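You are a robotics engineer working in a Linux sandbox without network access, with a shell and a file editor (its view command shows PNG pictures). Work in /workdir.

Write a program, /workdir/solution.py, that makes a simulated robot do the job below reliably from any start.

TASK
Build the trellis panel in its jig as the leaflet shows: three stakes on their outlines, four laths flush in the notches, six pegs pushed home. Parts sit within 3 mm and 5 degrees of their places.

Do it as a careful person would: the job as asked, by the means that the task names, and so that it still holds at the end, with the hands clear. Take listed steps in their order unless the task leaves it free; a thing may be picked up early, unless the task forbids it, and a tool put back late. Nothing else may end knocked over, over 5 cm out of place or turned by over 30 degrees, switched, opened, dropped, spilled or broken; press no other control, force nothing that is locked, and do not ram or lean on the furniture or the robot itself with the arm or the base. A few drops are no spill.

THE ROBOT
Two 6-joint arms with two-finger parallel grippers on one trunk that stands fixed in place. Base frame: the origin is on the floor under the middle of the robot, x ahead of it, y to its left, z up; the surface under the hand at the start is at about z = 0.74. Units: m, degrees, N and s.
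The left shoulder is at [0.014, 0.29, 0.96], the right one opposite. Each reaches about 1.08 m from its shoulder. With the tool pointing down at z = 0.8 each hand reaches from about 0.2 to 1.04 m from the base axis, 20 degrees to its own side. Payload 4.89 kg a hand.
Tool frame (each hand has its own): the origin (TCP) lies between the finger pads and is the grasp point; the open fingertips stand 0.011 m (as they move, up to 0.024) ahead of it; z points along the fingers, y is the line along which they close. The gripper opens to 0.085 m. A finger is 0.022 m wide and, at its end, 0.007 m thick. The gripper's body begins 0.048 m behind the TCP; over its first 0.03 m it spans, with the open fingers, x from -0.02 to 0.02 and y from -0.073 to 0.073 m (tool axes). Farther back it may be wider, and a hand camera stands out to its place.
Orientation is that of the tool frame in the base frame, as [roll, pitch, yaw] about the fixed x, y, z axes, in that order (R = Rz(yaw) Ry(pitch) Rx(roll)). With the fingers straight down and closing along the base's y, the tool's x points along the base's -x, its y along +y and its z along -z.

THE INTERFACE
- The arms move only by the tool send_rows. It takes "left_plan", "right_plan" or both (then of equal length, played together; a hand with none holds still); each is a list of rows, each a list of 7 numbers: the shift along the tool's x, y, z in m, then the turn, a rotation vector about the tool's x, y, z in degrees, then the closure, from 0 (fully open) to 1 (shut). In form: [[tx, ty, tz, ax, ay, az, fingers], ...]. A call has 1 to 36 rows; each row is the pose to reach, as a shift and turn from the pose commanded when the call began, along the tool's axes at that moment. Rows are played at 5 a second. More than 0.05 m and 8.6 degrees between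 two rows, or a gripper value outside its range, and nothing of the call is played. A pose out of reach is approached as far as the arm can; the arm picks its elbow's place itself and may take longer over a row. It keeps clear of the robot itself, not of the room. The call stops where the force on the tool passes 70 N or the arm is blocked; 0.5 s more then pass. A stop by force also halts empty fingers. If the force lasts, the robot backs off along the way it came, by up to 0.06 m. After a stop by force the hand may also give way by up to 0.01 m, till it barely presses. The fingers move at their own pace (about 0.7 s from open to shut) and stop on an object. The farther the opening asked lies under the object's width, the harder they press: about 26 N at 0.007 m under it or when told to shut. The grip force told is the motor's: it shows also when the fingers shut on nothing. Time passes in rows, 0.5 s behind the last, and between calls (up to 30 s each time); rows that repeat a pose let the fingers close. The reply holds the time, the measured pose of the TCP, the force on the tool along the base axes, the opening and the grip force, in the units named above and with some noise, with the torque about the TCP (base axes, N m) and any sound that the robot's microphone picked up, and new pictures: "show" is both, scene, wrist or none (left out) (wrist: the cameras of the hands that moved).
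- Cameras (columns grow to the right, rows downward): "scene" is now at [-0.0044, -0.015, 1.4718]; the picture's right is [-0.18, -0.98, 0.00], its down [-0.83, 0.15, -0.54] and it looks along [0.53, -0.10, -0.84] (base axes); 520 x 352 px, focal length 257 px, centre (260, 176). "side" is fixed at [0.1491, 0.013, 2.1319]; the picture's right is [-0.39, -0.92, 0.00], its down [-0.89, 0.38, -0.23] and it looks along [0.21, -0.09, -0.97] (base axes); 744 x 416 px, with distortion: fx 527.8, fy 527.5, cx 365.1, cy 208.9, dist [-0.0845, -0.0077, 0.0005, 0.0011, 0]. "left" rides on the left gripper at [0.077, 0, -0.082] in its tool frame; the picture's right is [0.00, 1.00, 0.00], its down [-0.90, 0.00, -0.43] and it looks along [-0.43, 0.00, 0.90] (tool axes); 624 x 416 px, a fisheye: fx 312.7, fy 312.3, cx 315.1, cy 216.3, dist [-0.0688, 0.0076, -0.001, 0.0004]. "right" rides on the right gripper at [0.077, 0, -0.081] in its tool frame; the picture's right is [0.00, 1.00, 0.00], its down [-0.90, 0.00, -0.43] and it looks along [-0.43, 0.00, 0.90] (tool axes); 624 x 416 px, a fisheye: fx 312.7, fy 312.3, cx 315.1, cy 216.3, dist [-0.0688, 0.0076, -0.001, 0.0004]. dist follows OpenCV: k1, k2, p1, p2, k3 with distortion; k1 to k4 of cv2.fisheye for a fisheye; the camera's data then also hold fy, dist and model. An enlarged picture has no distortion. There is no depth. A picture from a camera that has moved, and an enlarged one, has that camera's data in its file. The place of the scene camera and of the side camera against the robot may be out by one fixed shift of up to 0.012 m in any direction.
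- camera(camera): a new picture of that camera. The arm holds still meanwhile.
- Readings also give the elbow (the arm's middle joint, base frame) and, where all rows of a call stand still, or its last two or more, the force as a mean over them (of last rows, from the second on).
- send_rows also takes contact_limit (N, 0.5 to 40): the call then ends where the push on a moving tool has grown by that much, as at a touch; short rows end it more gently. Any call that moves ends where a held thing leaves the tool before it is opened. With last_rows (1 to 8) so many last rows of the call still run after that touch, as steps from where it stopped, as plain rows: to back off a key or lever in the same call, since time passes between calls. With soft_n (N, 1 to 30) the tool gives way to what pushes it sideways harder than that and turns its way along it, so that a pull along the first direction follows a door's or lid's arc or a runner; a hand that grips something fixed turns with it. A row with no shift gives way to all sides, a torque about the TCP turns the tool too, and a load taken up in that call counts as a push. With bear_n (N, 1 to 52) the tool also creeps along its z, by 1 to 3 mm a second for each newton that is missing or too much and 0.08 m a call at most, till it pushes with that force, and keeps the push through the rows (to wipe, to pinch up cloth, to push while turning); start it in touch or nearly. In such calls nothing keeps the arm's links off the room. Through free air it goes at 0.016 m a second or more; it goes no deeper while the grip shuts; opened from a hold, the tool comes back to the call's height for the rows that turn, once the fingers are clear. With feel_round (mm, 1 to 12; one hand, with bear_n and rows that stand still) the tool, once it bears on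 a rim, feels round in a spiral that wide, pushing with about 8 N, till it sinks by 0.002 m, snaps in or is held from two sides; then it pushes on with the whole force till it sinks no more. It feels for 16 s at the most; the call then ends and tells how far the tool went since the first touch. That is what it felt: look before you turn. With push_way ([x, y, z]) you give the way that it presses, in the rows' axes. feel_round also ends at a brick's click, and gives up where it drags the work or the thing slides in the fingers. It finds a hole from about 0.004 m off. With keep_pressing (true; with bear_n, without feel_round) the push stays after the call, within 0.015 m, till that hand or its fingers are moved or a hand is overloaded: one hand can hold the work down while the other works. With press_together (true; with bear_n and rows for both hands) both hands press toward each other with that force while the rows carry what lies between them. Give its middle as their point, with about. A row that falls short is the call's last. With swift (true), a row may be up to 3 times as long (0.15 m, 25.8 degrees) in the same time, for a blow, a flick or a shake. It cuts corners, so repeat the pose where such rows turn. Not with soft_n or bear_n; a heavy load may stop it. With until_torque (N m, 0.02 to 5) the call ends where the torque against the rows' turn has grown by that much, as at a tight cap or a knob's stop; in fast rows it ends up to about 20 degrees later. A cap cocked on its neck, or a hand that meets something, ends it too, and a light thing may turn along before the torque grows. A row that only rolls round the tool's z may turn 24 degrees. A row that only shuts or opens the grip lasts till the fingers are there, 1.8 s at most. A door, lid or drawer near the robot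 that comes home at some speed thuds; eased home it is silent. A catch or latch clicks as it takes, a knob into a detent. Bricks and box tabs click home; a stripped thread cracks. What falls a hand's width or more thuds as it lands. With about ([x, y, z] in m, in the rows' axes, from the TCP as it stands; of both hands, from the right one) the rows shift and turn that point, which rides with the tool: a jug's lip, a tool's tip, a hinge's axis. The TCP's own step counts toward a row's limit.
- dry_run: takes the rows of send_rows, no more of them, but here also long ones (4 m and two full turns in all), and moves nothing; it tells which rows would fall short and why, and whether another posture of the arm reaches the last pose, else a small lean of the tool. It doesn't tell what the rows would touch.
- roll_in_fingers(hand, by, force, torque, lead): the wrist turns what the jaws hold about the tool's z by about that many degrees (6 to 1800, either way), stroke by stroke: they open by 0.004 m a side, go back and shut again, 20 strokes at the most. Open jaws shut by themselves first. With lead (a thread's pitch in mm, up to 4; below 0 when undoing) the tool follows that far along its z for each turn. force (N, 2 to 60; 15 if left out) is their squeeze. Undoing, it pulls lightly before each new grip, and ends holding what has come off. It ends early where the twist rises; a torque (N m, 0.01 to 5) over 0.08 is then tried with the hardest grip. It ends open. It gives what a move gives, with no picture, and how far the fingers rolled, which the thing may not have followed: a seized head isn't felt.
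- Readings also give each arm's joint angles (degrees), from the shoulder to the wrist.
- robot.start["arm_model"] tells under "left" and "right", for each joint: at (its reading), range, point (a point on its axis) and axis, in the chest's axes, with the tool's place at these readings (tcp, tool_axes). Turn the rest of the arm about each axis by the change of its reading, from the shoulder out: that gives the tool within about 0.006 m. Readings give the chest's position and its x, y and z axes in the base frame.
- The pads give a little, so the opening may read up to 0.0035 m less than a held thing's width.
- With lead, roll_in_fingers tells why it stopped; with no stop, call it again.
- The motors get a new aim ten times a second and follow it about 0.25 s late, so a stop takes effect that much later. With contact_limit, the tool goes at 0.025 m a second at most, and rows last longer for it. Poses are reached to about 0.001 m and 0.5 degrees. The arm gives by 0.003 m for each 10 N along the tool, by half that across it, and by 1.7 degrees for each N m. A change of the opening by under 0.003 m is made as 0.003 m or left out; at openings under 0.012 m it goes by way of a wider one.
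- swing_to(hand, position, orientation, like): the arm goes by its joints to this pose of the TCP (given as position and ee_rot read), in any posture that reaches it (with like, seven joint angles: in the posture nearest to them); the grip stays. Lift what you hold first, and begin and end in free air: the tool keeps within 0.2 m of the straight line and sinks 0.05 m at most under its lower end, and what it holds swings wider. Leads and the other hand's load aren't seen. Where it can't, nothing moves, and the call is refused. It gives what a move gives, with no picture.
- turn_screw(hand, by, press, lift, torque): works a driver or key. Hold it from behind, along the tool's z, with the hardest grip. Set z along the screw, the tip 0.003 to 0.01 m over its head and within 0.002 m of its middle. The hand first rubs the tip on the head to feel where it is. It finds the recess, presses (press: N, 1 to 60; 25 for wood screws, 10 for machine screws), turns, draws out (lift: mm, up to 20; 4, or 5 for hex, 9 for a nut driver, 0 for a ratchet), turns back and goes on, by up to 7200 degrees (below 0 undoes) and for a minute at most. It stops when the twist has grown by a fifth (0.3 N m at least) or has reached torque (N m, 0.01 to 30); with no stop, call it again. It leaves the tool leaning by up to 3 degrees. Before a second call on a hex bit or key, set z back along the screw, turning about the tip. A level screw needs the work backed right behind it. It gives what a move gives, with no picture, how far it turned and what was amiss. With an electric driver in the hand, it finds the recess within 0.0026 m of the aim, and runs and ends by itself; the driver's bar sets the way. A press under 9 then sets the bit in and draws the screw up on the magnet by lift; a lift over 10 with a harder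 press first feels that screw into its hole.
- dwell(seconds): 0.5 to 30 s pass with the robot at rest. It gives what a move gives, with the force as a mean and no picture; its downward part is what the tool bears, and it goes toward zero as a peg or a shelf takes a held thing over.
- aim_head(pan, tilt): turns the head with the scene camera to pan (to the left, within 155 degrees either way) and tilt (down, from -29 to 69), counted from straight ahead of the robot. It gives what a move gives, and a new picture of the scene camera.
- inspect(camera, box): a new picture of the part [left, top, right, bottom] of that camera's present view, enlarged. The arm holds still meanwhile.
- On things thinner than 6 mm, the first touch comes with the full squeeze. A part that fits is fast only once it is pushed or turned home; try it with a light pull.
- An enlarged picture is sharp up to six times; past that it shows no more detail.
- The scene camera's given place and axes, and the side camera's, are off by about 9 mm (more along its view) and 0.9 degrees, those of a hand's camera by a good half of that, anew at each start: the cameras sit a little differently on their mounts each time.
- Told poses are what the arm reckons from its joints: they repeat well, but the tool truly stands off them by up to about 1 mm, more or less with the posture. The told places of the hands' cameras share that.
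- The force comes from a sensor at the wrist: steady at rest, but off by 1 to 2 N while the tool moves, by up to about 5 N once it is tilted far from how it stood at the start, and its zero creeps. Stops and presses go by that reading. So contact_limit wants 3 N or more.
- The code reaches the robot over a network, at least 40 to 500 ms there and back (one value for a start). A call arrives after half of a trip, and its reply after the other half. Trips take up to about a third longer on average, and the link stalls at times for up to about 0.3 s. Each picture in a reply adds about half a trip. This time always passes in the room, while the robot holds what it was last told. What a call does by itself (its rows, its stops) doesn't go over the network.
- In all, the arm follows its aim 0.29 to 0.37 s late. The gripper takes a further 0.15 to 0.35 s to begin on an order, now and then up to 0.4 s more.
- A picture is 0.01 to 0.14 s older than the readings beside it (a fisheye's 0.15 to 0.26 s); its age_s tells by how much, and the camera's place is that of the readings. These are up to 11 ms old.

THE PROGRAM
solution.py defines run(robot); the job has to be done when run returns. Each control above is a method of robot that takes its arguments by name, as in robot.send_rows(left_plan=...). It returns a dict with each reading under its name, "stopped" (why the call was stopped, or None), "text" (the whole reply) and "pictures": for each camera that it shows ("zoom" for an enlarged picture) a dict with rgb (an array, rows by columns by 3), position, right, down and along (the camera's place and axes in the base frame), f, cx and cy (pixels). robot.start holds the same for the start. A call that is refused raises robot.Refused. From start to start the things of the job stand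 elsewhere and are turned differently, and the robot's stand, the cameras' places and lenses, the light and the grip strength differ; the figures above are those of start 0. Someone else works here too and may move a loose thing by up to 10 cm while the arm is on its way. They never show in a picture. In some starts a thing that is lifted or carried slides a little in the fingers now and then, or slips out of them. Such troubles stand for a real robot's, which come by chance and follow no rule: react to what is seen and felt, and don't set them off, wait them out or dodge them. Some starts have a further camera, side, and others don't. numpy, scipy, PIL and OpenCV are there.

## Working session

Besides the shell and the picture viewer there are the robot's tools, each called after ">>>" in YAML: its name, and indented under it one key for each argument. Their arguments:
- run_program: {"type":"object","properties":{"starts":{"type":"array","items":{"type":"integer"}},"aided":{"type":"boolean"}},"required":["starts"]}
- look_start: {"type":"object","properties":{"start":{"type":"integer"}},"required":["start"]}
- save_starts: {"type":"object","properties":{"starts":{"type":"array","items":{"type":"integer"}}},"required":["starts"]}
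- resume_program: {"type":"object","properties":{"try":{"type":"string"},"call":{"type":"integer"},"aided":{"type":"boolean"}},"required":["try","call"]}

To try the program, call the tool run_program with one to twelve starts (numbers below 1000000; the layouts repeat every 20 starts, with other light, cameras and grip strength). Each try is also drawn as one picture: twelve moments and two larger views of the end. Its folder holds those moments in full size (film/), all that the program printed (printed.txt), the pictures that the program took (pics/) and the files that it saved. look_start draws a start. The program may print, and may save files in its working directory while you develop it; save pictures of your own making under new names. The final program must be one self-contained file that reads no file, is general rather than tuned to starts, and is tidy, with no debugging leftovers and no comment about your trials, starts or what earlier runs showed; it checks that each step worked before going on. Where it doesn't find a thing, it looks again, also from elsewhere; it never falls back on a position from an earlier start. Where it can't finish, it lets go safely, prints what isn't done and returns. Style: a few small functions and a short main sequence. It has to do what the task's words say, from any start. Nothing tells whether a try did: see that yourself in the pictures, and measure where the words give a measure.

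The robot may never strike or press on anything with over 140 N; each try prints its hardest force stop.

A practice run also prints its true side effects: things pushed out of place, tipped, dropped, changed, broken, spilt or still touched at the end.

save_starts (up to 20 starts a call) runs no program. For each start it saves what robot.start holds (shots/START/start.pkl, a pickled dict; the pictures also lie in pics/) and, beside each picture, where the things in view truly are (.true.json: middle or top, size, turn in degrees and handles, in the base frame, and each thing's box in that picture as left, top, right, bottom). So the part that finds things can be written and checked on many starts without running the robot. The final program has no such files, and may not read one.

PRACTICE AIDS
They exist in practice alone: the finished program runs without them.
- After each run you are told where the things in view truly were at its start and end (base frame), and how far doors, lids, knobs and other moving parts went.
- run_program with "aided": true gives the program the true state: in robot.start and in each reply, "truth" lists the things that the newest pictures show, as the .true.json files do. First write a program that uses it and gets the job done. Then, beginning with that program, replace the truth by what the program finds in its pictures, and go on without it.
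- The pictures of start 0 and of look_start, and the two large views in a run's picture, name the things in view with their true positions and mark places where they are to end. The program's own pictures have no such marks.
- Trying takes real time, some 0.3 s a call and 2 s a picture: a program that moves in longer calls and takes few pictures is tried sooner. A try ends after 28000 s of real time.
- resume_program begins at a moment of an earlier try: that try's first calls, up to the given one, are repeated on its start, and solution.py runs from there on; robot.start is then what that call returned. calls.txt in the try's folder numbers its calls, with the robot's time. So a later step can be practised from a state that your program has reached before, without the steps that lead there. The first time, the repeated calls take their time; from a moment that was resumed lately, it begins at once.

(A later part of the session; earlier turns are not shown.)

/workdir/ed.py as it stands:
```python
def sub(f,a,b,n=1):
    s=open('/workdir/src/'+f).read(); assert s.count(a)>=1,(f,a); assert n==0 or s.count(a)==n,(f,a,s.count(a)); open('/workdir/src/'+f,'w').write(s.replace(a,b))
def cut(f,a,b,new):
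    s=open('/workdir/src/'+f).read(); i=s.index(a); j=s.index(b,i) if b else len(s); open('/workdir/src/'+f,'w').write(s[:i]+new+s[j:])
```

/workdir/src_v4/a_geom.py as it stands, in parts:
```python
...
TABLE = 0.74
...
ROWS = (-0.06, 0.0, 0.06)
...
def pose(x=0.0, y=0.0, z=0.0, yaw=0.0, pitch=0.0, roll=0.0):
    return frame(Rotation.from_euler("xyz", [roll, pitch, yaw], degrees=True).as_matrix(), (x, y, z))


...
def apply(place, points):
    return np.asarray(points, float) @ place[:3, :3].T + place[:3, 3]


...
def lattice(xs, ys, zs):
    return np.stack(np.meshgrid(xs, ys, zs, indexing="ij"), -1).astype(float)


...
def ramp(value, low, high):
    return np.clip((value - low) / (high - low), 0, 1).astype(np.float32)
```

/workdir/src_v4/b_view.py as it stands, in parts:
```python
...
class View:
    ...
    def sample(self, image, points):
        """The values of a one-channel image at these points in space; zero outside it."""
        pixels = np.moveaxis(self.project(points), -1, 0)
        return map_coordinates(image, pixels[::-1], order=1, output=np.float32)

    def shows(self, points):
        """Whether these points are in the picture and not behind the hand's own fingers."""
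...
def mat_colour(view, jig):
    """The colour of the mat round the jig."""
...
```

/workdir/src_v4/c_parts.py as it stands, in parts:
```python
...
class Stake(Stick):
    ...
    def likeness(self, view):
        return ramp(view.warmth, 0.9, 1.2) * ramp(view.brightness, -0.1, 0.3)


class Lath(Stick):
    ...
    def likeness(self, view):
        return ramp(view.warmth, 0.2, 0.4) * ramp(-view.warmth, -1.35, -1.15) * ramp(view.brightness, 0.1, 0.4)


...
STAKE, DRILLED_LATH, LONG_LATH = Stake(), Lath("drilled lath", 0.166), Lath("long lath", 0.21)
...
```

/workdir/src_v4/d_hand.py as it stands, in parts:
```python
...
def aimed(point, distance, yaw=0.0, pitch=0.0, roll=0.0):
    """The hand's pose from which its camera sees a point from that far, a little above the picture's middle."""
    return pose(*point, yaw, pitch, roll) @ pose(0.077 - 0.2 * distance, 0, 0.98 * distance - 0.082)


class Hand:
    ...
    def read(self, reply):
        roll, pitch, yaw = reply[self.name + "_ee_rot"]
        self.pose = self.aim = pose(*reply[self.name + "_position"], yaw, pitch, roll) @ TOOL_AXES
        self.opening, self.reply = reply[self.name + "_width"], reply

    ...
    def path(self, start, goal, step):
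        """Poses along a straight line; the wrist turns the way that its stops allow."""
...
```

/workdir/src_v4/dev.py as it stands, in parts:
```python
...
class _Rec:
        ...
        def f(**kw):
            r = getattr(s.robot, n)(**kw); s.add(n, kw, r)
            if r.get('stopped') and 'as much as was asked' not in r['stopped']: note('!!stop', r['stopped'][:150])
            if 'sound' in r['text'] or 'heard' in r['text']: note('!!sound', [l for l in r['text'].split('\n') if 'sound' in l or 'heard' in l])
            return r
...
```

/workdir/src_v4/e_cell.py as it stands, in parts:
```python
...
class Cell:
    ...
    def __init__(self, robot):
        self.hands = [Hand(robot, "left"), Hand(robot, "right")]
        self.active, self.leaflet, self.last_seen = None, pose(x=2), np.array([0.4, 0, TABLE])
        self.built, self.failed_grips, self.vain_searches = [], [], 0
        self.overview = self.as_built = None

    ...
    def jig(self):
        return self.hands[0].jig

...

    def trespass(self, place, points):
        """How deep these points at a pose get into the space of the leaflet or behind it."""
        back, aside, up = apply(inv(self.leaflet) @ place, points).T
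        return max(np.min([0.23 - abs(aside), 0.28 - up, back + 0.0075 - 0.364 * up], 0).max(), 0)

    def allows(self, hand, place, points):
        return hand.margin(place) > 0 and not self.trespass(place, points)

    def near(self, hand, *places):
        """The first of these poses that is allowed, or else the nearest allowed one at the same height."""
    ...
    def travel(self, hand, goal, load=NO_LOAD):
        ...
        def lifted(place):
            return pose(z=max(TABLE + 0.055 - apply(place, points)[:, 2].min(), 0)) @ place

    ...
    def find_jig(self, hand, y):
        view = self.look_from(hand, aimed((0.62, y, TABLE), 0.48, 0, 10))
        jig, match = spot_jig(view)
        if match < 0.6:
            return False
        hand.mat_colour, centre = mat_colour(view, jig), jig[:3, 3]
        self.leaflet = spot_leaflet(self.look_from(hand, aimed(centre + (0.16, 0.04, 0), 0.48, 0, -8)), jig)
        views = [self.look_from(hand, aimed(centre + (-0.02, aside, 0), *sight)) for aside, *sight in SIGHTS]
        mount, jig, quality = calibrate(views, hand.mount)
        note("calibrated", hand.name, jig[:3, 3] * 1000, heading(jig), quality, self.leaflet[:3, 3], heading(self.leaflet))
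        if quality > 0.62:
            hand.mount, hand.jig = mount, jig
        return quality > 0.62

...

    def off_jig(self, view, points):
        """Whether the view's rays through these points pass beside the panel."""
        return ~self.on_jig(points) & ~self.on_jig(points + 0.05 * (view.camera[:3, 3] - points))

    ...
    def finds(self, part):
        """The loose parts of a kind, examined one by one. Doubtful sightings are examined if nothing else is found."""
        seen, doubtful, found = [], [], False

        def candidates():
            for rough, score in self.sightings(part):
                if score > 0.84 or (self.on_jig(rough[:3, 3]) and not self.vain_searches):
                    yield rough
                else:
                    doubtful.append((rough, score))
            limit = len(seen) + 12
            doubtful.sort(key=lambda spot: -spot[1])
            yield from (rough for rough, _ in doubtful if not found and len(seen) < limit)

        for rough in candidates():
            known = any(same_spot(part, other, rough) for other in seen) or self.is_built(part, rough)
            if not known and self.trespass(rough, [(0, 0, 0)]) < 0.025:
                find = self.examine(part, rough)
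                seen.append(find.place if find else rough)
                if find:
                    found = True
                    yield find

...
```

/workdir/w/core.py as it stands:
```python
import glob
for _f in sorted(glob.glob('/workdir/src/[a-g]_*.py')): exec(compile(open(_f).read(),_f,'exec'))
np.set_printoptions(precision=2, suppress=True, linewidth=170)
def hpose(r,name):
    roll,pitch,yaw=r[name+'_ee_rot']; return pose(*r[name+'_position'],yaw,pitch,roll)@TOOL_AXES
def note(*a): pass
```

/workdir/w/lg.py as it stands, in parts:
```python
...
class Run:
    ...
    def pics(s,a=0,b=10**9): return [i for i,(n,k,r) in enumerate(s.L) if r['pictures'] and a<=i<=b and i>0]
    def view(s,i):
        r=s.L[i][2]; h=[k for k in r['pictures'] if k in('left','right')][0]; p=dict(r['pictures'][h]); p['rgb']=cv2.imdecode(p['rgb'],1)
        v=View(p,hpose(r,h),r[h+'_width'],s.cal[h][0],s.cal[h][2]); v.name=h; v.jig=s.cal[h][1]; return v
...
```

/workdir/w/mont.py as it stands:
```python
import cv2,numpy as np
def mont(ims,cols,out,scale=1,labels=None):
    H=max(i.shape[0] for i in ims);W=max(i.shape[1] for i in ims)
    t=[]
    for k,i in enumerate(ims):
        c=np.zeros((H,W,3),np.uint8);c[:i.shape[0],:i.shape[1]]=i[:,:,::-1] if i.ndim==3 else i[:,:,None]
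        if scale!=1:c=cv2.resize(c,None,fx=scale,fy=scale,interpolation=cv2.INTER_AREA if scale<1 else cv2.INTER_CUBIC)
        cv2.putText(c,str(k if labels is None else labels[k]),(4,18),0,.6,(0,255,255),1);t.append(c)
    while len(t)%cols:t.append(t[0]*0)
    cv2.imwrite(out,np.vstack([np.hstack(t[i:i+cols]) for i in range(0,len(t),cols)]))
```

```bash
cd /workdir; cat > /tmp/e.py <<'E'
from ed import *
cut('e_cell.py','    def trespass(self','    def allows(','''    def trespass(self, place, points):
        """How deep these points at a pose get into the space of the leaflet, the wall or what stands in the corners."""
        back, aside, up = apply(inv(self.leaflet) @ place, points).T
        x, y, _ = (apply(place, points) - self.middle).T
        zones = ([0.23 - abs(aside), 0.28 - up, back + 0.0075 - 0.364 * up],
                 [x - 0.41], [x - 0.22, abs(y) - 0.62, 0.15 - up])
        return max(0, *(np.min(zone, 0).max() for zone in zones))

''')
sub('e_cell.py',"self.active, self.leaflet, self.last_seen = None, pose(x=2), np.array([0.4, 0, TABLE])\n","self.active, self.leaflet = None, pose(x=2)\n        self.middle = self.last_seen = np.array([0.5, 0, TABLE])\n")
sub('e_cell.py',"hand.mat_colour, centre = mat_colour(view, jig), jig[:3, 3]\n","hand.mat_colour, self.middle = mat_colour(view, jig), jig[:3, 3]\n")
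sub('e_cell.py',"aimed(centre + (0.16","aimed(self.middle + (0.16")
sub('e_cell.py',"aimed(centre + (-0.02","aimed(self.middle + (-0.02")
sub('e_cell.py',"""            return pose(z=max(TABLE + 0.055 - apply(place, points)[:, 2].min(), 0)) @ place""","""            return pose(z=max(TABLE + (0.055 if len(load) else 0.07) - apply(place, points)[:, 2].min(), 0)) @ place""")
sub('e_cell.py',"""            if not known and self.trespass(rough, [(0, 0, 0)]) < 0.025:""","""            if not known and self.on_bench(rough):""")
sub('e_cell.py',"""    def off_jig(self""","""    def on_bench(self, place):
        return np.all(abs(place[:2, 3] - self.middle[:2]) < (0.33, 0.62)) and self.trespass(place, [(0, 0, 0)]) < 0.025

    def off_jig(self""")
E
PYTHONPATH=. python /tmp/e.py; grep -n "examined\|FAILED\|DROP" runs/031_start40/notes.txt | sed -n '12,50p' | cut -c1-170; python - <<'E'
import json,glob
print(open(glob.glob('/workdir/shots/3/pics/*scene*.true.json')[0]).read()[:900])
E
grep -h "left the tool" runs/0*/notes.txt | grep '!!' | cut -c1-80; grep -l "left the tool" runs/0*/notes.txt
```

```text
38:276 examined stake [ 425.1  -165.94  748.  ] [ 422.71 -164.49  747.92] 88.347 [ 0. -0.  1.] 0 0.725
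46:327 examined drilled lath [653.75  69.59 748.  ] [655.01  68.55 748.35] -64.72 [0. 0. 1.] 0 0.933
54:376 examined drilled lath [394.73 178.55 748.  ] [396.02 178.21 748.42] 150.131 [ 0. -0.  1.] 0 0.905
58:389 !!DROP drilled lath [108.02  20.59  52.28]
59:391 FAILED dropped for the test
60:400 examined drilled lath [525.13 -21.27 748.  ] [526.69 -30.97 775.62] 0.498 [-0.    0.01  1.  ] 0 0.73
68:450 examined long lath [423.59  97.31 748.  ] [408.68  95.4  748.5 ] 0.399 [-0.  0.  1.] 0 0.928
72:463 !!DROP long lath [33.72 51.6  56.22]
73:465 FAILED dropped for the test
74:474 examined peg [ 502.08 -110.3   754.  ] [ 483.12 -112.52  760.95] -0.245 [-0. -0.  1.] 0 0.27
75:480 examined peg [565.08 -93.8  754.  ] [561.9  -91.21 776.32] -85.311 [-0.74 -0.09  0.67] 0 0.222
76:488 examined long lath [620.58 218.2  748.  ] [619.49 217.86 748.42] 16.627 [-0. -0.  1.] 0 0.774
84:553 examined long lath [832.   118.77 748.  ] [832.   118.77 748.  ] 37.5 [0. 0. 1.] 0 0
85:559 examined long lath [567.75 425.88 748.  ] [567.75 425.88 748.  ] 37.5 [0. 0. 1.] 0 0
86:565 examined long lath [795.03 415.24 748.  ] [795.03 415.24 748.  ] 37.5 [0. 0. 1.] 0 0
87:573 examined long lath [859.27  89.04 748.  ] [859.27  89.04 748.  ] -0.0 [0. 0. 1.] 0 0
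88:573 FAILED no loose long lath was found
89:592 examined long lath [ 761.25 -233.4   748.  ] [ 761.25 -233.4   748.  ] 90.0 [0. 0. 1.] 0 0
90:602 examined long lath [ 544.93 -277.62  748.  ] [ 533.11 -279.08  747.98] -3.019 [-0. -0.  1.] 180 0.106
91:608 examined long lath [758.67 -54.38 748.  ] [768.01 -64.75 750.21] -88.284 [0.   0.02 1.  ] 90 0.103
92:614 examined long lath [ 563.25 -299.4   748.  ] [ 563.25 -299.4   748.  ] -0.0 [0. 0. 1.] 0 0
93:620 examined long lath [ 626.79 -136.87  748.  ] [ 624.94 -136.93  747.9 ] 89.847 [-0.  0.  1.] 0 0.207
94:626 examined long lath [ 466.93 -118.62  748.  ] [ 470.37 -134.8   747.79] 89.876 [ 0. -0.  1.] 0 0.21
95:632 examined long lath [ 518.25 -137.4   748.  ] [ 531.81 -137.58  745.06] 91.096 [0.03 0.01 1.  ] 0 0.284
96:640 examined long lath [ 187.93 -433.62  748.  ] [ 187.93 -433.62  748.  ] 90.0 [0. 0. 1.] 0 0
97:647 examined long lath [533.67  65.62 748.  ] [533.67  65.62 748.  ] -0.0 [0. 0. 1.] 0 0
98:654 examined long lath [572.67 -75.38 748.  ] [566.36 -63.8  748.01] -0.975 [-0. -0.  1.] 180 0.104
99:661 examined long lath [764.68  68.67 748.  ] [764.68  68.67 748.  ] 37.5 [0. 0. 1.] 0 0
100:668 examined long lath [ 220.93 -202.62  748.  ] [ 220.93 -202.62  748.  ] 117.5 [0. 0. 1.] 0 0
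101:674 examined long lath [ 273.5  -388.45  748.  ] [ 273.5  -388.45  748.  ] 90.0 [0. 0. 1.] 0 0
102:674 FAILED no loose long lath was found
103:696 examined long lath [757.04 -24.58 748.  ] [766.89 -18.28 749.4 ] -88.507 [0.01 0.01 1.  ] 90 0.103
104:702 examined long lath [ 546.6  -278.62  748.  ] [ 546.6  -278.62  748.  ] -0.0 [0. 0. 1.] 0 0
106:704 FAILED stopped in row 6 (right hand): the force on the tool passed its limit at 70 N (the readings are from after the stop)
107:722 examined long lath [756.4  -26.79 748.  ] [767.12 -18.06 748.28] 91.626 [-0.   -0.01  1.  ] -90 0.103
108:732 examined long lath [ 561.4 -278.9  748. ] [ 561.4 -278.9  748. ] -0.0 [0. 0. 1.] 0 0
109:738 examined long lath [ 561.4  -299.79  748.  ] [ 561.4  -299.79  748.  ] -0.0 [0. 0. 1.] 0 0
110:745 examined long lath [535.55  63.52 748.  ] [535.55  63.52 748.  ] -0.0 [0. 0. 1.] 0 0
111:752 examined long lath [ 626.5  -138.59  748.  ] [ 631.9  -138.47  728.46] -87.096 [-0.1   0.02  0.99] 180 0.29
{"time_s": 0.0, "things": [{"name": "notched stake", "centre": [0.428, 0.096, 0.748], "size": [0.36, 0.02, 0.016], "yaw": -89.0, "tilt": 0, "foot_top_z": [0.74, 0.756], "box": [205, 199, 301, 215]}, {"name": "notched stake", "centre": [0.467, 0.12, 0.748], "size": [0.36, 0.02, 0.016], "yaw": -90.0, "tilt": 0, "foot_top_z": [0.74, 0.756], "box": [202, 189, 295, 206]}, {"name": "notched stake", "centre": [0.517, 0.078, 0.748], "size": [0.36, 0.02, 0.016], "yaw": -89.0, "tilt": 0, "foot_top_z": [0.74, 0.756], "box": [215, 181, 306, 195]}, {"name": "drilled lath", "centre": [0.618, 0.361, 0.748], "size": [0.166, 0.02, 0.016], "yaw": 10.0, "tilt": 0, "foot_top_z": [0.74, 0.756], "box": [194, 146, 204, 177]}, {"name": "long lath", "centre": [0.61, 0.3, 0.748], "size": [0.21, 0.02, 0.016], "yaw": 178.0, "tilt":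 0, "foot_top_z": [0.74, 0.756], "box": [202, 146, 221, 184]}, {"name": "long lath", 
561 !!stop stopped in row 1 (right hand): the held thing left the tool; the comm
67 !!stop stopped in row 1 (right hand): the held thing left the tool; the comma
150 !!stop stopped in row 1 (right hand): the held thing left the tool; the comm
609 !!stop stopped in row 7 (right hand): the held thing left the tool; the comm
732 !!stop stopped in row 3 (left hand): the held thing left the tool; the comma
170 !!stop stopped in row 1 (left hand): the held thing left the tool; the comma
242 !!stop stopped in row 2 (left hand): the held thing left the tool; the comma
239 !!stop stopped in row 6 (left hand): the held thing left the tool; the comma
502 !!stop stopped in row 2 (right hand): the held thing left the tool; the comm
67 !!stop stopped in row 5 (right hand): the held thing left the tool; the comma
runs/009_start1/notes.txt
runs/009_start4/notes.txt
runs/009_start8/notes.txt
runs/011_start1/notes.txt
runs/019_start21/notes.txt
runs/019_start23/notes.txt
runs/019_start31/notes.txt
runs/031_start56/notes.txt
```

```bash
cd /workdir/w; grep -n "examined\|FAILED\|DROP\|hover\|plans" ../runs/031_start56/notes.txt | cut -c1-150; grep "examined\|FAILED\|DROP\|hover\|plans" ../runs/031_start42/notes.txt | sed -n '6,24p' | cut -c1-150; cat > v2.py <<'E'
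from lg import *
import sys
ims=[];lab=[]
for a in sys.argv[1:]:
    run,i,n=a.split(':'); R=Run('031_start'+run if '_' not in run else run)
    for k in R.pics(0,int(i))[-int(n):]:
        ims.append(R.view(k).picture['rgb']); lab.append(f'{run}:{k}')
mont(ims,3,'a.png',1,lab)
E
python v2.py 40:468:1 40:474:2 56:80:3 42:259:3
```

```text
3:55 examined stake [576.15 -25.29 748.  ] [575.39 -23.6  747.95] 90.947 [ 0. -0.  1.] 0 0.772
4:55 plans direct:0.7,right,-89,1.00,0.032
5:58 hover 1.0
8:69 FAILED stopped in row 5 (right hand): the held thing left the tool
9:78 examined stake [690.63 -37.83 748.  ] [694.61 -34.   766.66] 89.88 [ 0.03 -0.02  1.  ] 0 0.375
10:84 examined stake [516.63 -61.83 748.  ] [513.69 -61.3  747.98] 89.919 [ 0. -0.  1.] 0 0.841
11:84 plans direct:0.7,right,-90,1.00,0.032
12:87 hover 1.0
18:133 examined stake [ 468.17 -236.73  748.  ] [ 466.45 -240.14  747.93] -92.011 [0. 0. 1.] 0 0.779
19:133 plans direct:0.7,right,88,1.00,0.032
20:137 hover 1.0
22:147 !!DROP stake [-110.54   88.19   52.89]
23:149 FAILED dropped for the test
24:158 examined peg [ 702.87 -138.26  754.  ] [ 706.08 -132.22  752.39] 41.864 [-0.48  0.09  0.87] 0 0.253
25:164 examined peg [ 752.37 -135.26  754.  ] [ 752.45 -127.06  760.92] 1.251 [ 0. -0.  1.] 0 0.23
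26:170 examined stake [ 623.37 -160.76  748.  ] [ 610.18 -155.49  773.71] -174.794 [-0.14  0.01  0.99] 0 0.814
27:170 plans direct:1.0,right,5,0.99,0.032
28:173 hover 0.908
34:201 FAILED the stake has shifted in the fingers
35:210 examined peg [ 652.48 -142.93  754.  ] [ 660.77 -151.63  764.37] -2.186 [-0.54  0.06  0.84] 0 0.278
36:216 examined stake [ 658.48 -157.93  748.  ] [ 626.6  -153.44  780.65] -174.612 [-0.05 -0.01  1.  ] 180 0.273
37:229 FAILED no loose stake was found
38:252 examined stake [ 622.73 -160.26  748.  ] [ 613.17 -154.68  770.73] 5.532 [ 0.01 -0.01  1.  ] 180 0.391
39:258 examined stake [ 551.78 -133.61  748.  ] [ 551.78 -133.61  748.  ] 10.0 [0. 0. 1.] 0 0
40:258 FAILED no loose stake was found
41:266 examined peg [ 652.25 -143.44  754.  ] [ 633.49 -142.43  761.03] -0.112 [0. 0. 1.] 0 0.108
42:272 examined peg [ 749.75 -176.44  754.  ] [ 741.36 -171.44  760.71] 173.272 [-0.74  0.13  0.66] 0 0.211
43:292 examined stake [ 609.3  -164.49  748.  ] [ 620.24 -154.23  776.96] -174.654 [-0.04  0.01  1.  ] 0 0.27
44:298 examined stake [ 678.18 -115.68  748.  ] [ 678.18 -115.68  748.  ] 10.0 [0. 0. 1.] 0 0
45:298 FAILED no loose stake was found
107 hover 0.987
117 !!DROP stake [ 7.4  48.24 51.61]
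119 FAILED dropped for the test
128 examined stake [537.59  13.19 748.  ] [537.82  17.14 762.06] 90.31 [0.   0.09 1.  ] -90 0.541
136 examined stake [374.38  37.4  748.  ] [373.26  35.43 747.99] -88.635 [0. 0. 1.] 0 0.772
136 plans direct:0.7,left,-89,1.00,0.032
139 hover 0.957
199 examined stake [ 919.07 -346.59  748.  ] [ 919.07 -346.59  748.  ] 102.5 [0. 0. 1.] 0 0
199 FAILED no loose stake was found
210 examined stake [545.17  11.57 748.  ] [538.98  15.9  760.31] 90.337 [0.   0.02 1.  ] -90 0.413
223 FAILED no loose stake was found
234 examined stake [546.48   8.6  748.  ] [538.24  17.   761.35] 90.364 [0.   0.07 1.  ] -90 0.472
251 examined stake [532.94  -0.51 748.  ] [536.83  18.66 762.83] 90.736 [0.01 0.12 0.99] -90 0.696
254 plans aside:0.7,right,-89,0.99,0.028
258 hover 0.456
259 FAILED the stake is no longer where it was
270 examined stake [546.33   7.99 748.  ] [538.02  17.2  761.66] 90.38 [0.   0.1  0.99] -90 0.5
284 examined stake [532.11  -0.52 748.  ] [537.54  18.51 762.18] 90.559 [0.   0.08 1.  ] -90 0.59
287 plans aside:4.7,left,91,1.00,0.028
```

View /workdir/w/a.png

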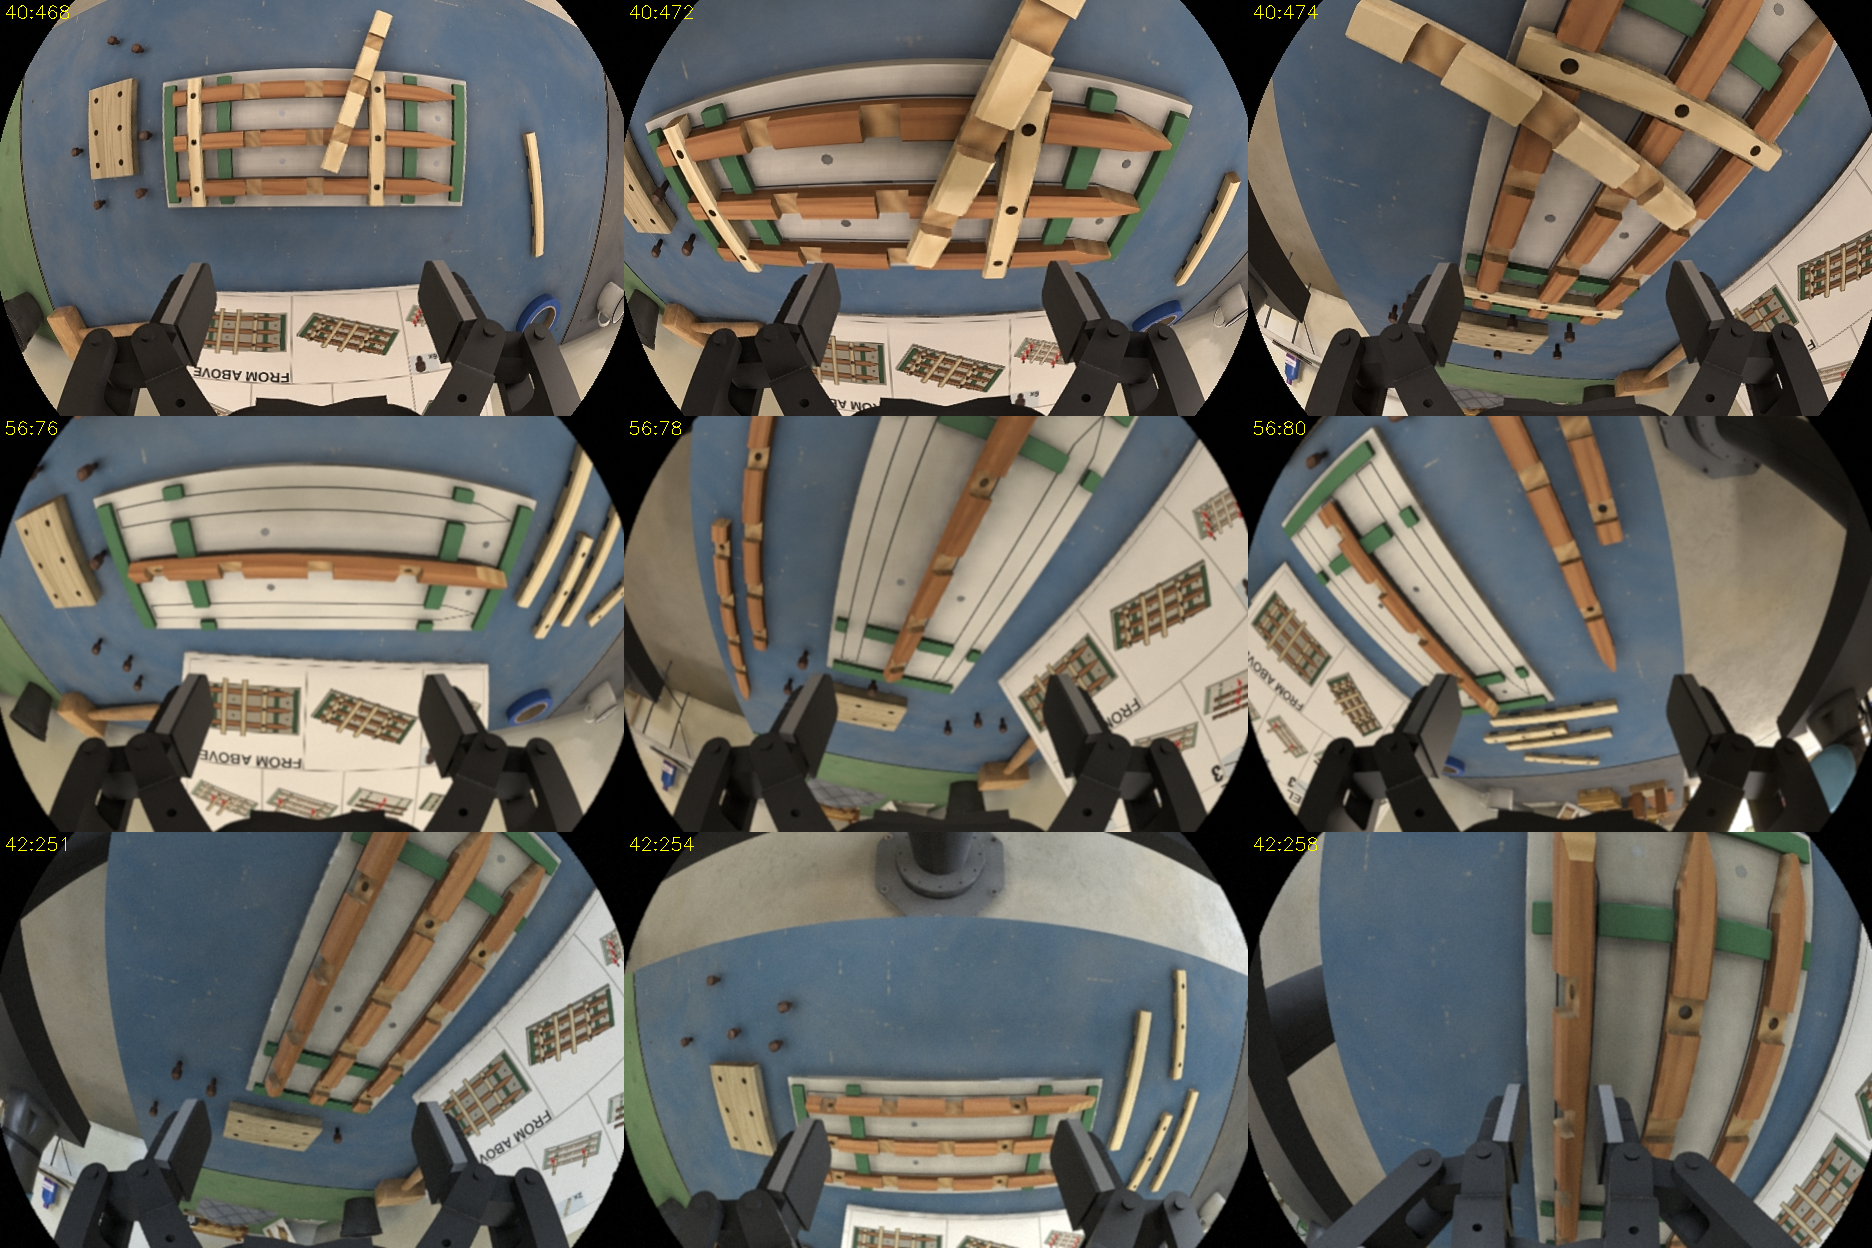

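```bash
cd /workdir/w; cat > t12.py <<'E'
from lg import *
for d in sorted(glob.glob('../runs/019_start*'))+['../runs/031_start42','../runs/031_start50']:
    R=Run(d.split('/')[-1]); N=[l for l in open(R.dir+'/notes.txt') if 'examined peg' in l]
    if not N: continue
    i=int(N[-1].split()[0]); 
    c=[k for k in R.pics(0,i) if 0.28<R.view(k).hand_pose[2,3]-TABLE<0.32 and abs(R.view(k).camera[1,3]-R.view(k).jig[1,3])<0.02][-1]
    v=R.view(c); J=v.jig
    S={'plate':lattice(np.r_[-0.045:-0.03:0.003,0.03:0.045:0.003],(-0.03,0.03),[0]),'lath':lattice((-0.075,0),(-0.04,-0.03,0.03,0.04,0.09,-0.09),[0.016]),'stake':lattice((-0.04,0.04,0.105),ROWS,[0.016])}
    print(d[-7:],*[f"{n} w{np.percentile(v.sample(v.warmth,apply(J,p)),[5,50,95])} b{np.median(v.sample(v.brightness,apply(J,p))):.2f} g{np.median(v.sample(v.greenness,apply(J,p))):.2f}" for n,p in S.items()])
E
python t12.py; cat > t13.py <<'E'
from lg import *
ims=[]
for run,i in (('40',468),('40',474),('56',76),('42',258)):
    v=Run('031_start'+run).view(i)
    ims+= [np.uint8(np.clip(v.warmth*120,0,255)),np.uint8(255*LONG_LATH.likeness(v)),np.uint8(255*STAKE.likeness(v))]
mont(ims,3,'a.png',0.8)
E
python t13.py
```

```text
start23 plate w[0.49 0.61 0.63] b0.78 g0.02 lath w[-0.02  0.62  0.64] b0.79 g0.02 stake w[0.61 0.61 0.63] b0.81 g0.03
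start24 plate w[0.54 0.65 0.66] b0.61 g-0.01 lath w[0.86 0.95 0.97] b0.82 g0.11 stake w[1.5  1.55 1.59] b0.57 g0.01
start26 plate w[0.57 0.68 0.69] b0.73 g0.01 lath w[0.82 0.91 0.95] b0.93 g0.13 stake w[1.49 1.53 1.6 ] b0.68 g0.03
start27 plate w[0.5  0.62 0.64] b0.62 g-0.01 lath w[0.81 0.93 0.98] b0.88 g0.14 stake w[1.47 1.52 1.61] b0.59 g0.02
start28 plate w[0.55 0.61 0.64] b0.68 g0.01 lath w[0.9  0.92 1.02] b1.01 g0.12 stake w[1.51 1.57 1.59] b0.72 g0.03
start31 plate w[0.54 0.65 0.68] b0.69 g0.01 lath w[0.83 0.93 0.99] b0.92 g0.13 stake w[1.49 1.55 1.57] b0.66 g0.01
start32 plate w[0.52 0.65 0.66] b0.69 g0.00 lath w[0.91 0.95 0.98] b0.91 g0.11 stake w[1.49 1.55 1.59] b0.66 g0.01
start33 plate w[0.49 0.62 0.64] b0.71 g0.01 lath w[0.9  0.93 1.  ] b0.96 g0.12 stake w[1.49 1.53 1.58] b0.67 g0.02
start35 plate w[0.53 0.65 0.67] b0.64 g-0.01 lath w[0.71 0.84 0.94] b0.80 g0.11 stake w[1.46 1.5  1.54] b0.60 g0.01
start37 plate w[0.49 0.62 0.65] b0.67 g0.01 lath w[0.92 0.94 1.  ] b0.93 g0.12 stake w[1.52 1.54 1.59] b0.66 g0.00
start39 plate w[0.5  0.63 0.65] b0.74 g0.01 lath w[0.85 0.91 0.94] b0.96 g0.13 stake w[1.49 1.54 1.56] b0.72 g0.04
start42 plate w[0.52 0.66 0.69] b0.74 g0.00 lath w[0.89 0.92 0.98] b1.07 g0.10 stake w[1.49 1.51 1.56] b0.79 g0.01
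start50 plate w[0.47 0.58 0.61] b0.70 g-0.01 lath w[0.81 0.89 0.97] b1.00 g0.11 stake w[1.45 1.51 1.57] b0.73 g0.01
```

View /workdir/w/a.png

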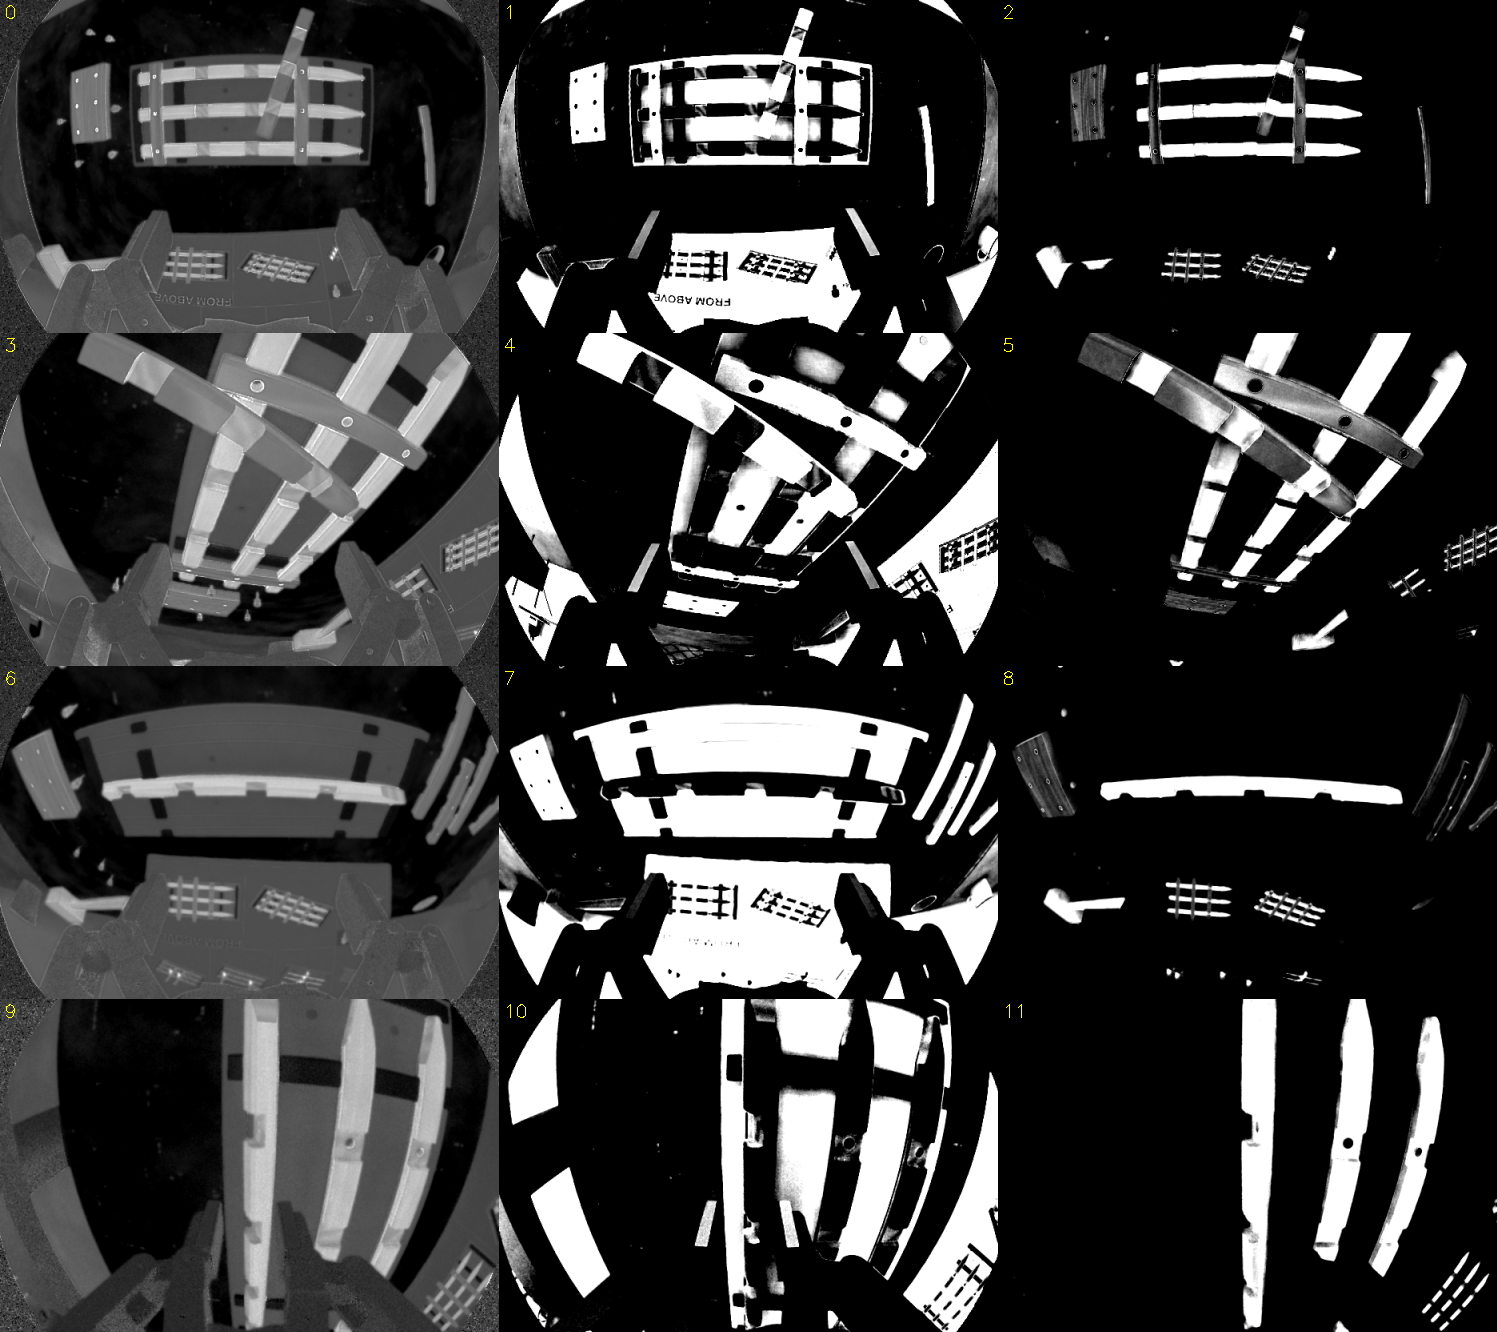

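```bash
cd /workdir/w; cat > t14.py <<'E'
# lath likeness on all examined laths
from lg import *
import re
def new(v): return ramp(v.warmth+v.greenness,0.68,0.85)*ramp(2*v.greenness-v.warmth,-1.35,-1.15)*ramp(v.brightness,0,0.3)
for d in sorted(glob.glob('../runs/01[19]_start*'))+sorted(glob.glob('../runs/031_start*')):
    if not os.path.exists(d+'/cal.pkl'): continue
    R=Run(d.split('/')[-1]); out=[];ys=[]
    for l in open(R.dir+'/notes.txt'):
        m=re.match(r'(\d+) examined (drilled lath|long lath) \[(.*?)\] \[(.*?)\] (\S+) .* (\S+)$',l.strip())
        if not m or float(m[6])<0.7: continue
        part={'drilled lath':DRILLED_LATH,'long lath':LONG_LATH}[m[2]]; P=pose(*np.array(m[4].split(),float)/1000,float(m[5]))
        top=apply(P,lattice(np.linspace(-.075,.075,30),(-.005,.005),[.008])).reshape(-1,3)
        for k in R.pics(0,int(m[1]))[-4:]:
            v=R.view(k); s=v.shows(top)
            if s.mean()>.9: out.append(v.sample(new(v),top[s]).mean()); ys.append(np.median(v.sample(v.warmth+v.greenness,top[s])))
    if out: print(d[8:],'%.2f/%.2f y%.2f'%(min(out),np.median(out),min(ys)),end=' | ')
E
python t14.py; echo; grep "examined" ../runs/031_start{40,42,49,50,54}/notes.txt | grep -v peg | awk -F'[][]' '{split($4,a," "); if (a[3]>752) print}' | cut -c12-150
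```

```text
011_start0 1.00/1.00 y1.01 | 011_start1 0.78/1.00 y0.91 | 011_start11 0.96/1.00 y0.93 | 011_start18 0.56/1.00 y0.86 | 011_start5 0.98/1.00 y1.01 | 011_start7 0.91/1.00 y0.93 | 019_start21 0.98/1.00 y0.97 | 019_start23 0.96/1.00 y0.94 | 019_start24 0.90/1.00 y0.88 | 019_start26 0.89/1.00 y0.85 | 019_start27 0.99/1.00 y1.00 | 019_start28 0.85/1.00 y0.98 | 019_start31 0.92/1.00 y0.95 | 019_start32 0.98/1.00 y0.97 | 019_start33 0.96/1.00 y0.99 | 019_start35 0.48/0.94 y0.75 | 019_start37 0.99/1.00 y0.98 | 019_start39 0.98/1.00 y0.94 | 031_start40 0.95/1.00 y0.92 | 031_start42 0.73/1.00 y0.94 | 031_start49 0.95/1.00 y0.95 | 031_start50 0.90/1.00 y0.91 | 031_start54 0.91/1.00 y0.94 | 
_start40/notes.txt:400 examined drilled lath [525.13 -21.27 748.  ] [526.69 -30.97 775.62] 0.498 [-0.    0.01  1.  ] 0 0.73
_start40/notes.txt:948 examined long lath [ 520.57 -136.75  748.  ] [ 507.88 -120.85  771.85] -89.147 [-0.13  0.    0.99] 180 0.22
_start40/notes.txt:1088 examined long lath [ 582.61 -102.81  748.  ] [ 587.84 -119.18  760.25] -90.029 [-0.01  0.01  1.  ] 0 0.133
_start42/notes.txt:128 examined stake [537.59  13.19 748.  ] [537.82  17.14 762.06] 90.31 [0.   0.09 1.  ] -90 0.541
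_start42/notes.txt:210 examined stake [545.17  11.57 748.  ] [538.98  15.9  760.31] 90.337 [0.   0.02 1.  ] -90 0.413
_start42/notes.txt:234 examined stake [546.48   8.6  748.  ] [538.24  17.   761.35] 90.364 [0.   0.07 1.  ] -90 0.472
_start42/notes.txt:251 examined stake [532.94  -0.51 748.  ] [536.83  18.66 762.83] 90.736 [0.01 0.12 0.99] -90 0.696
_start42/notes.txt:270 examined stake [546.33   7.99 748.  ] [538.02  17.2  761.66] 90.38 [0.   0.1  0.99] -90 0.5
_start42/notes.txt:284 examined stake [532.11  -0.52 748.  ] [537.54  18.51 762.18] 90.559 [0.   0.08 1.  ] -90 0.59
_start42/notes.txt:410 examined stake [506.49   6.92 748.  ] [507.14   5.31 768.05] 13.415 [ 0.11 -0.01  0.99] 0 0.836
_start42/notes.txt:493 examined drilled lath [634.56 127.06 748.  ] [629.95 117.18 776.64] 166.065 [ 0. -0.  1.] 0 0.805
_start50/notes.txt:288 examined drilled lath [636.01 127.39 748.  ] [636.97 114.3  775.93] 2.38 [-0.    0.01  1.  ] 0 0.85
_start54/notes.txt:296 examined drilled lath [597.99 156.76 748.  ] [604.34 144.16 775.53] 156.155 [ 0.   -0.01  1.  ] 0 0.871
```

```bash
cd /workdir/w; cat > t15.py <<'E'
from lg import *
import re
for run in ('019_start35','011_start18','031_start42','011_start1'):
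    R=Run(run)
    for l in open(R.dir+'/notes.txt'):
        m=re.match(r'(\d+) examined (drilled lath|long lath) \[(.*?)\] \[(.*?)\] (\S+) .* (\S+)$',l.strip())
        if not m or float(m[6])<0.7: continue
        P=pose(*np.array(m[4].split(),float)/1000,float(m[5]))
        top=apply(P,lattice(np.linspace(-.075,.075,30),(-.005,.005),[.008])).reshape(-1,3)
        for k in R.pics(0,int(m[1]))[-4:]:
            v=R.view(k); s=v.shows(top); f=lambda im:np.median(v.sample(im,top[s]))
            new=ramp(v.warmth+v.greenness,0.68,0.85)*ramp(2*v.greenness-v.warmth,-1.35,-1.15)*ramp(v.brightness,0,0.3)
            if s.mean()>.9 and v.sample(new,top[s]).mean()<.8: print(run,k,[int(f(v.rgb[...,c])) for c in range(3)],'%.2f %.2f %.2f'%(f(v.warmth),f(v.greenness),f(v.brightness)),R.cal[v.name][2])
E
python t15.py
```

```text
019_start35 244 [237, 238, 215] 0.68 0.08 0.80 [103.28 126.28 149.47]
019_start35 250 [254, 253, 222] 0.64 0.10 0.88 [102.05 122.39 145.28]
019_start35 252 [254, 252, 207] 0.71 0.14 0.88 [102.05 122.39 145.28]
019_start35 293 [228, 222, 194] 0.71 0.09 0.76 [103.28 126.28 149.47]
019_start35 299 [254, 254, 223] 0.63 0.11 0.88 [102.05 122.39 145.28]
011_start18 214 [126, 118, 101] 0.85 0.09 0.74 [56.92 68.49 79.04]
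011_start18 366 [135, 123, 100] 0.78 0.08 0.77 [56.92 68.49 79.04]
031_start42 535 [208, 196, 158] 0.87 0.08 0.93 [ 78.55  96.01 107.96]
011_start1 385 [202, 180, 146] 0.86 0.05 1.03 [68.47 81.35 94.9 ]
```

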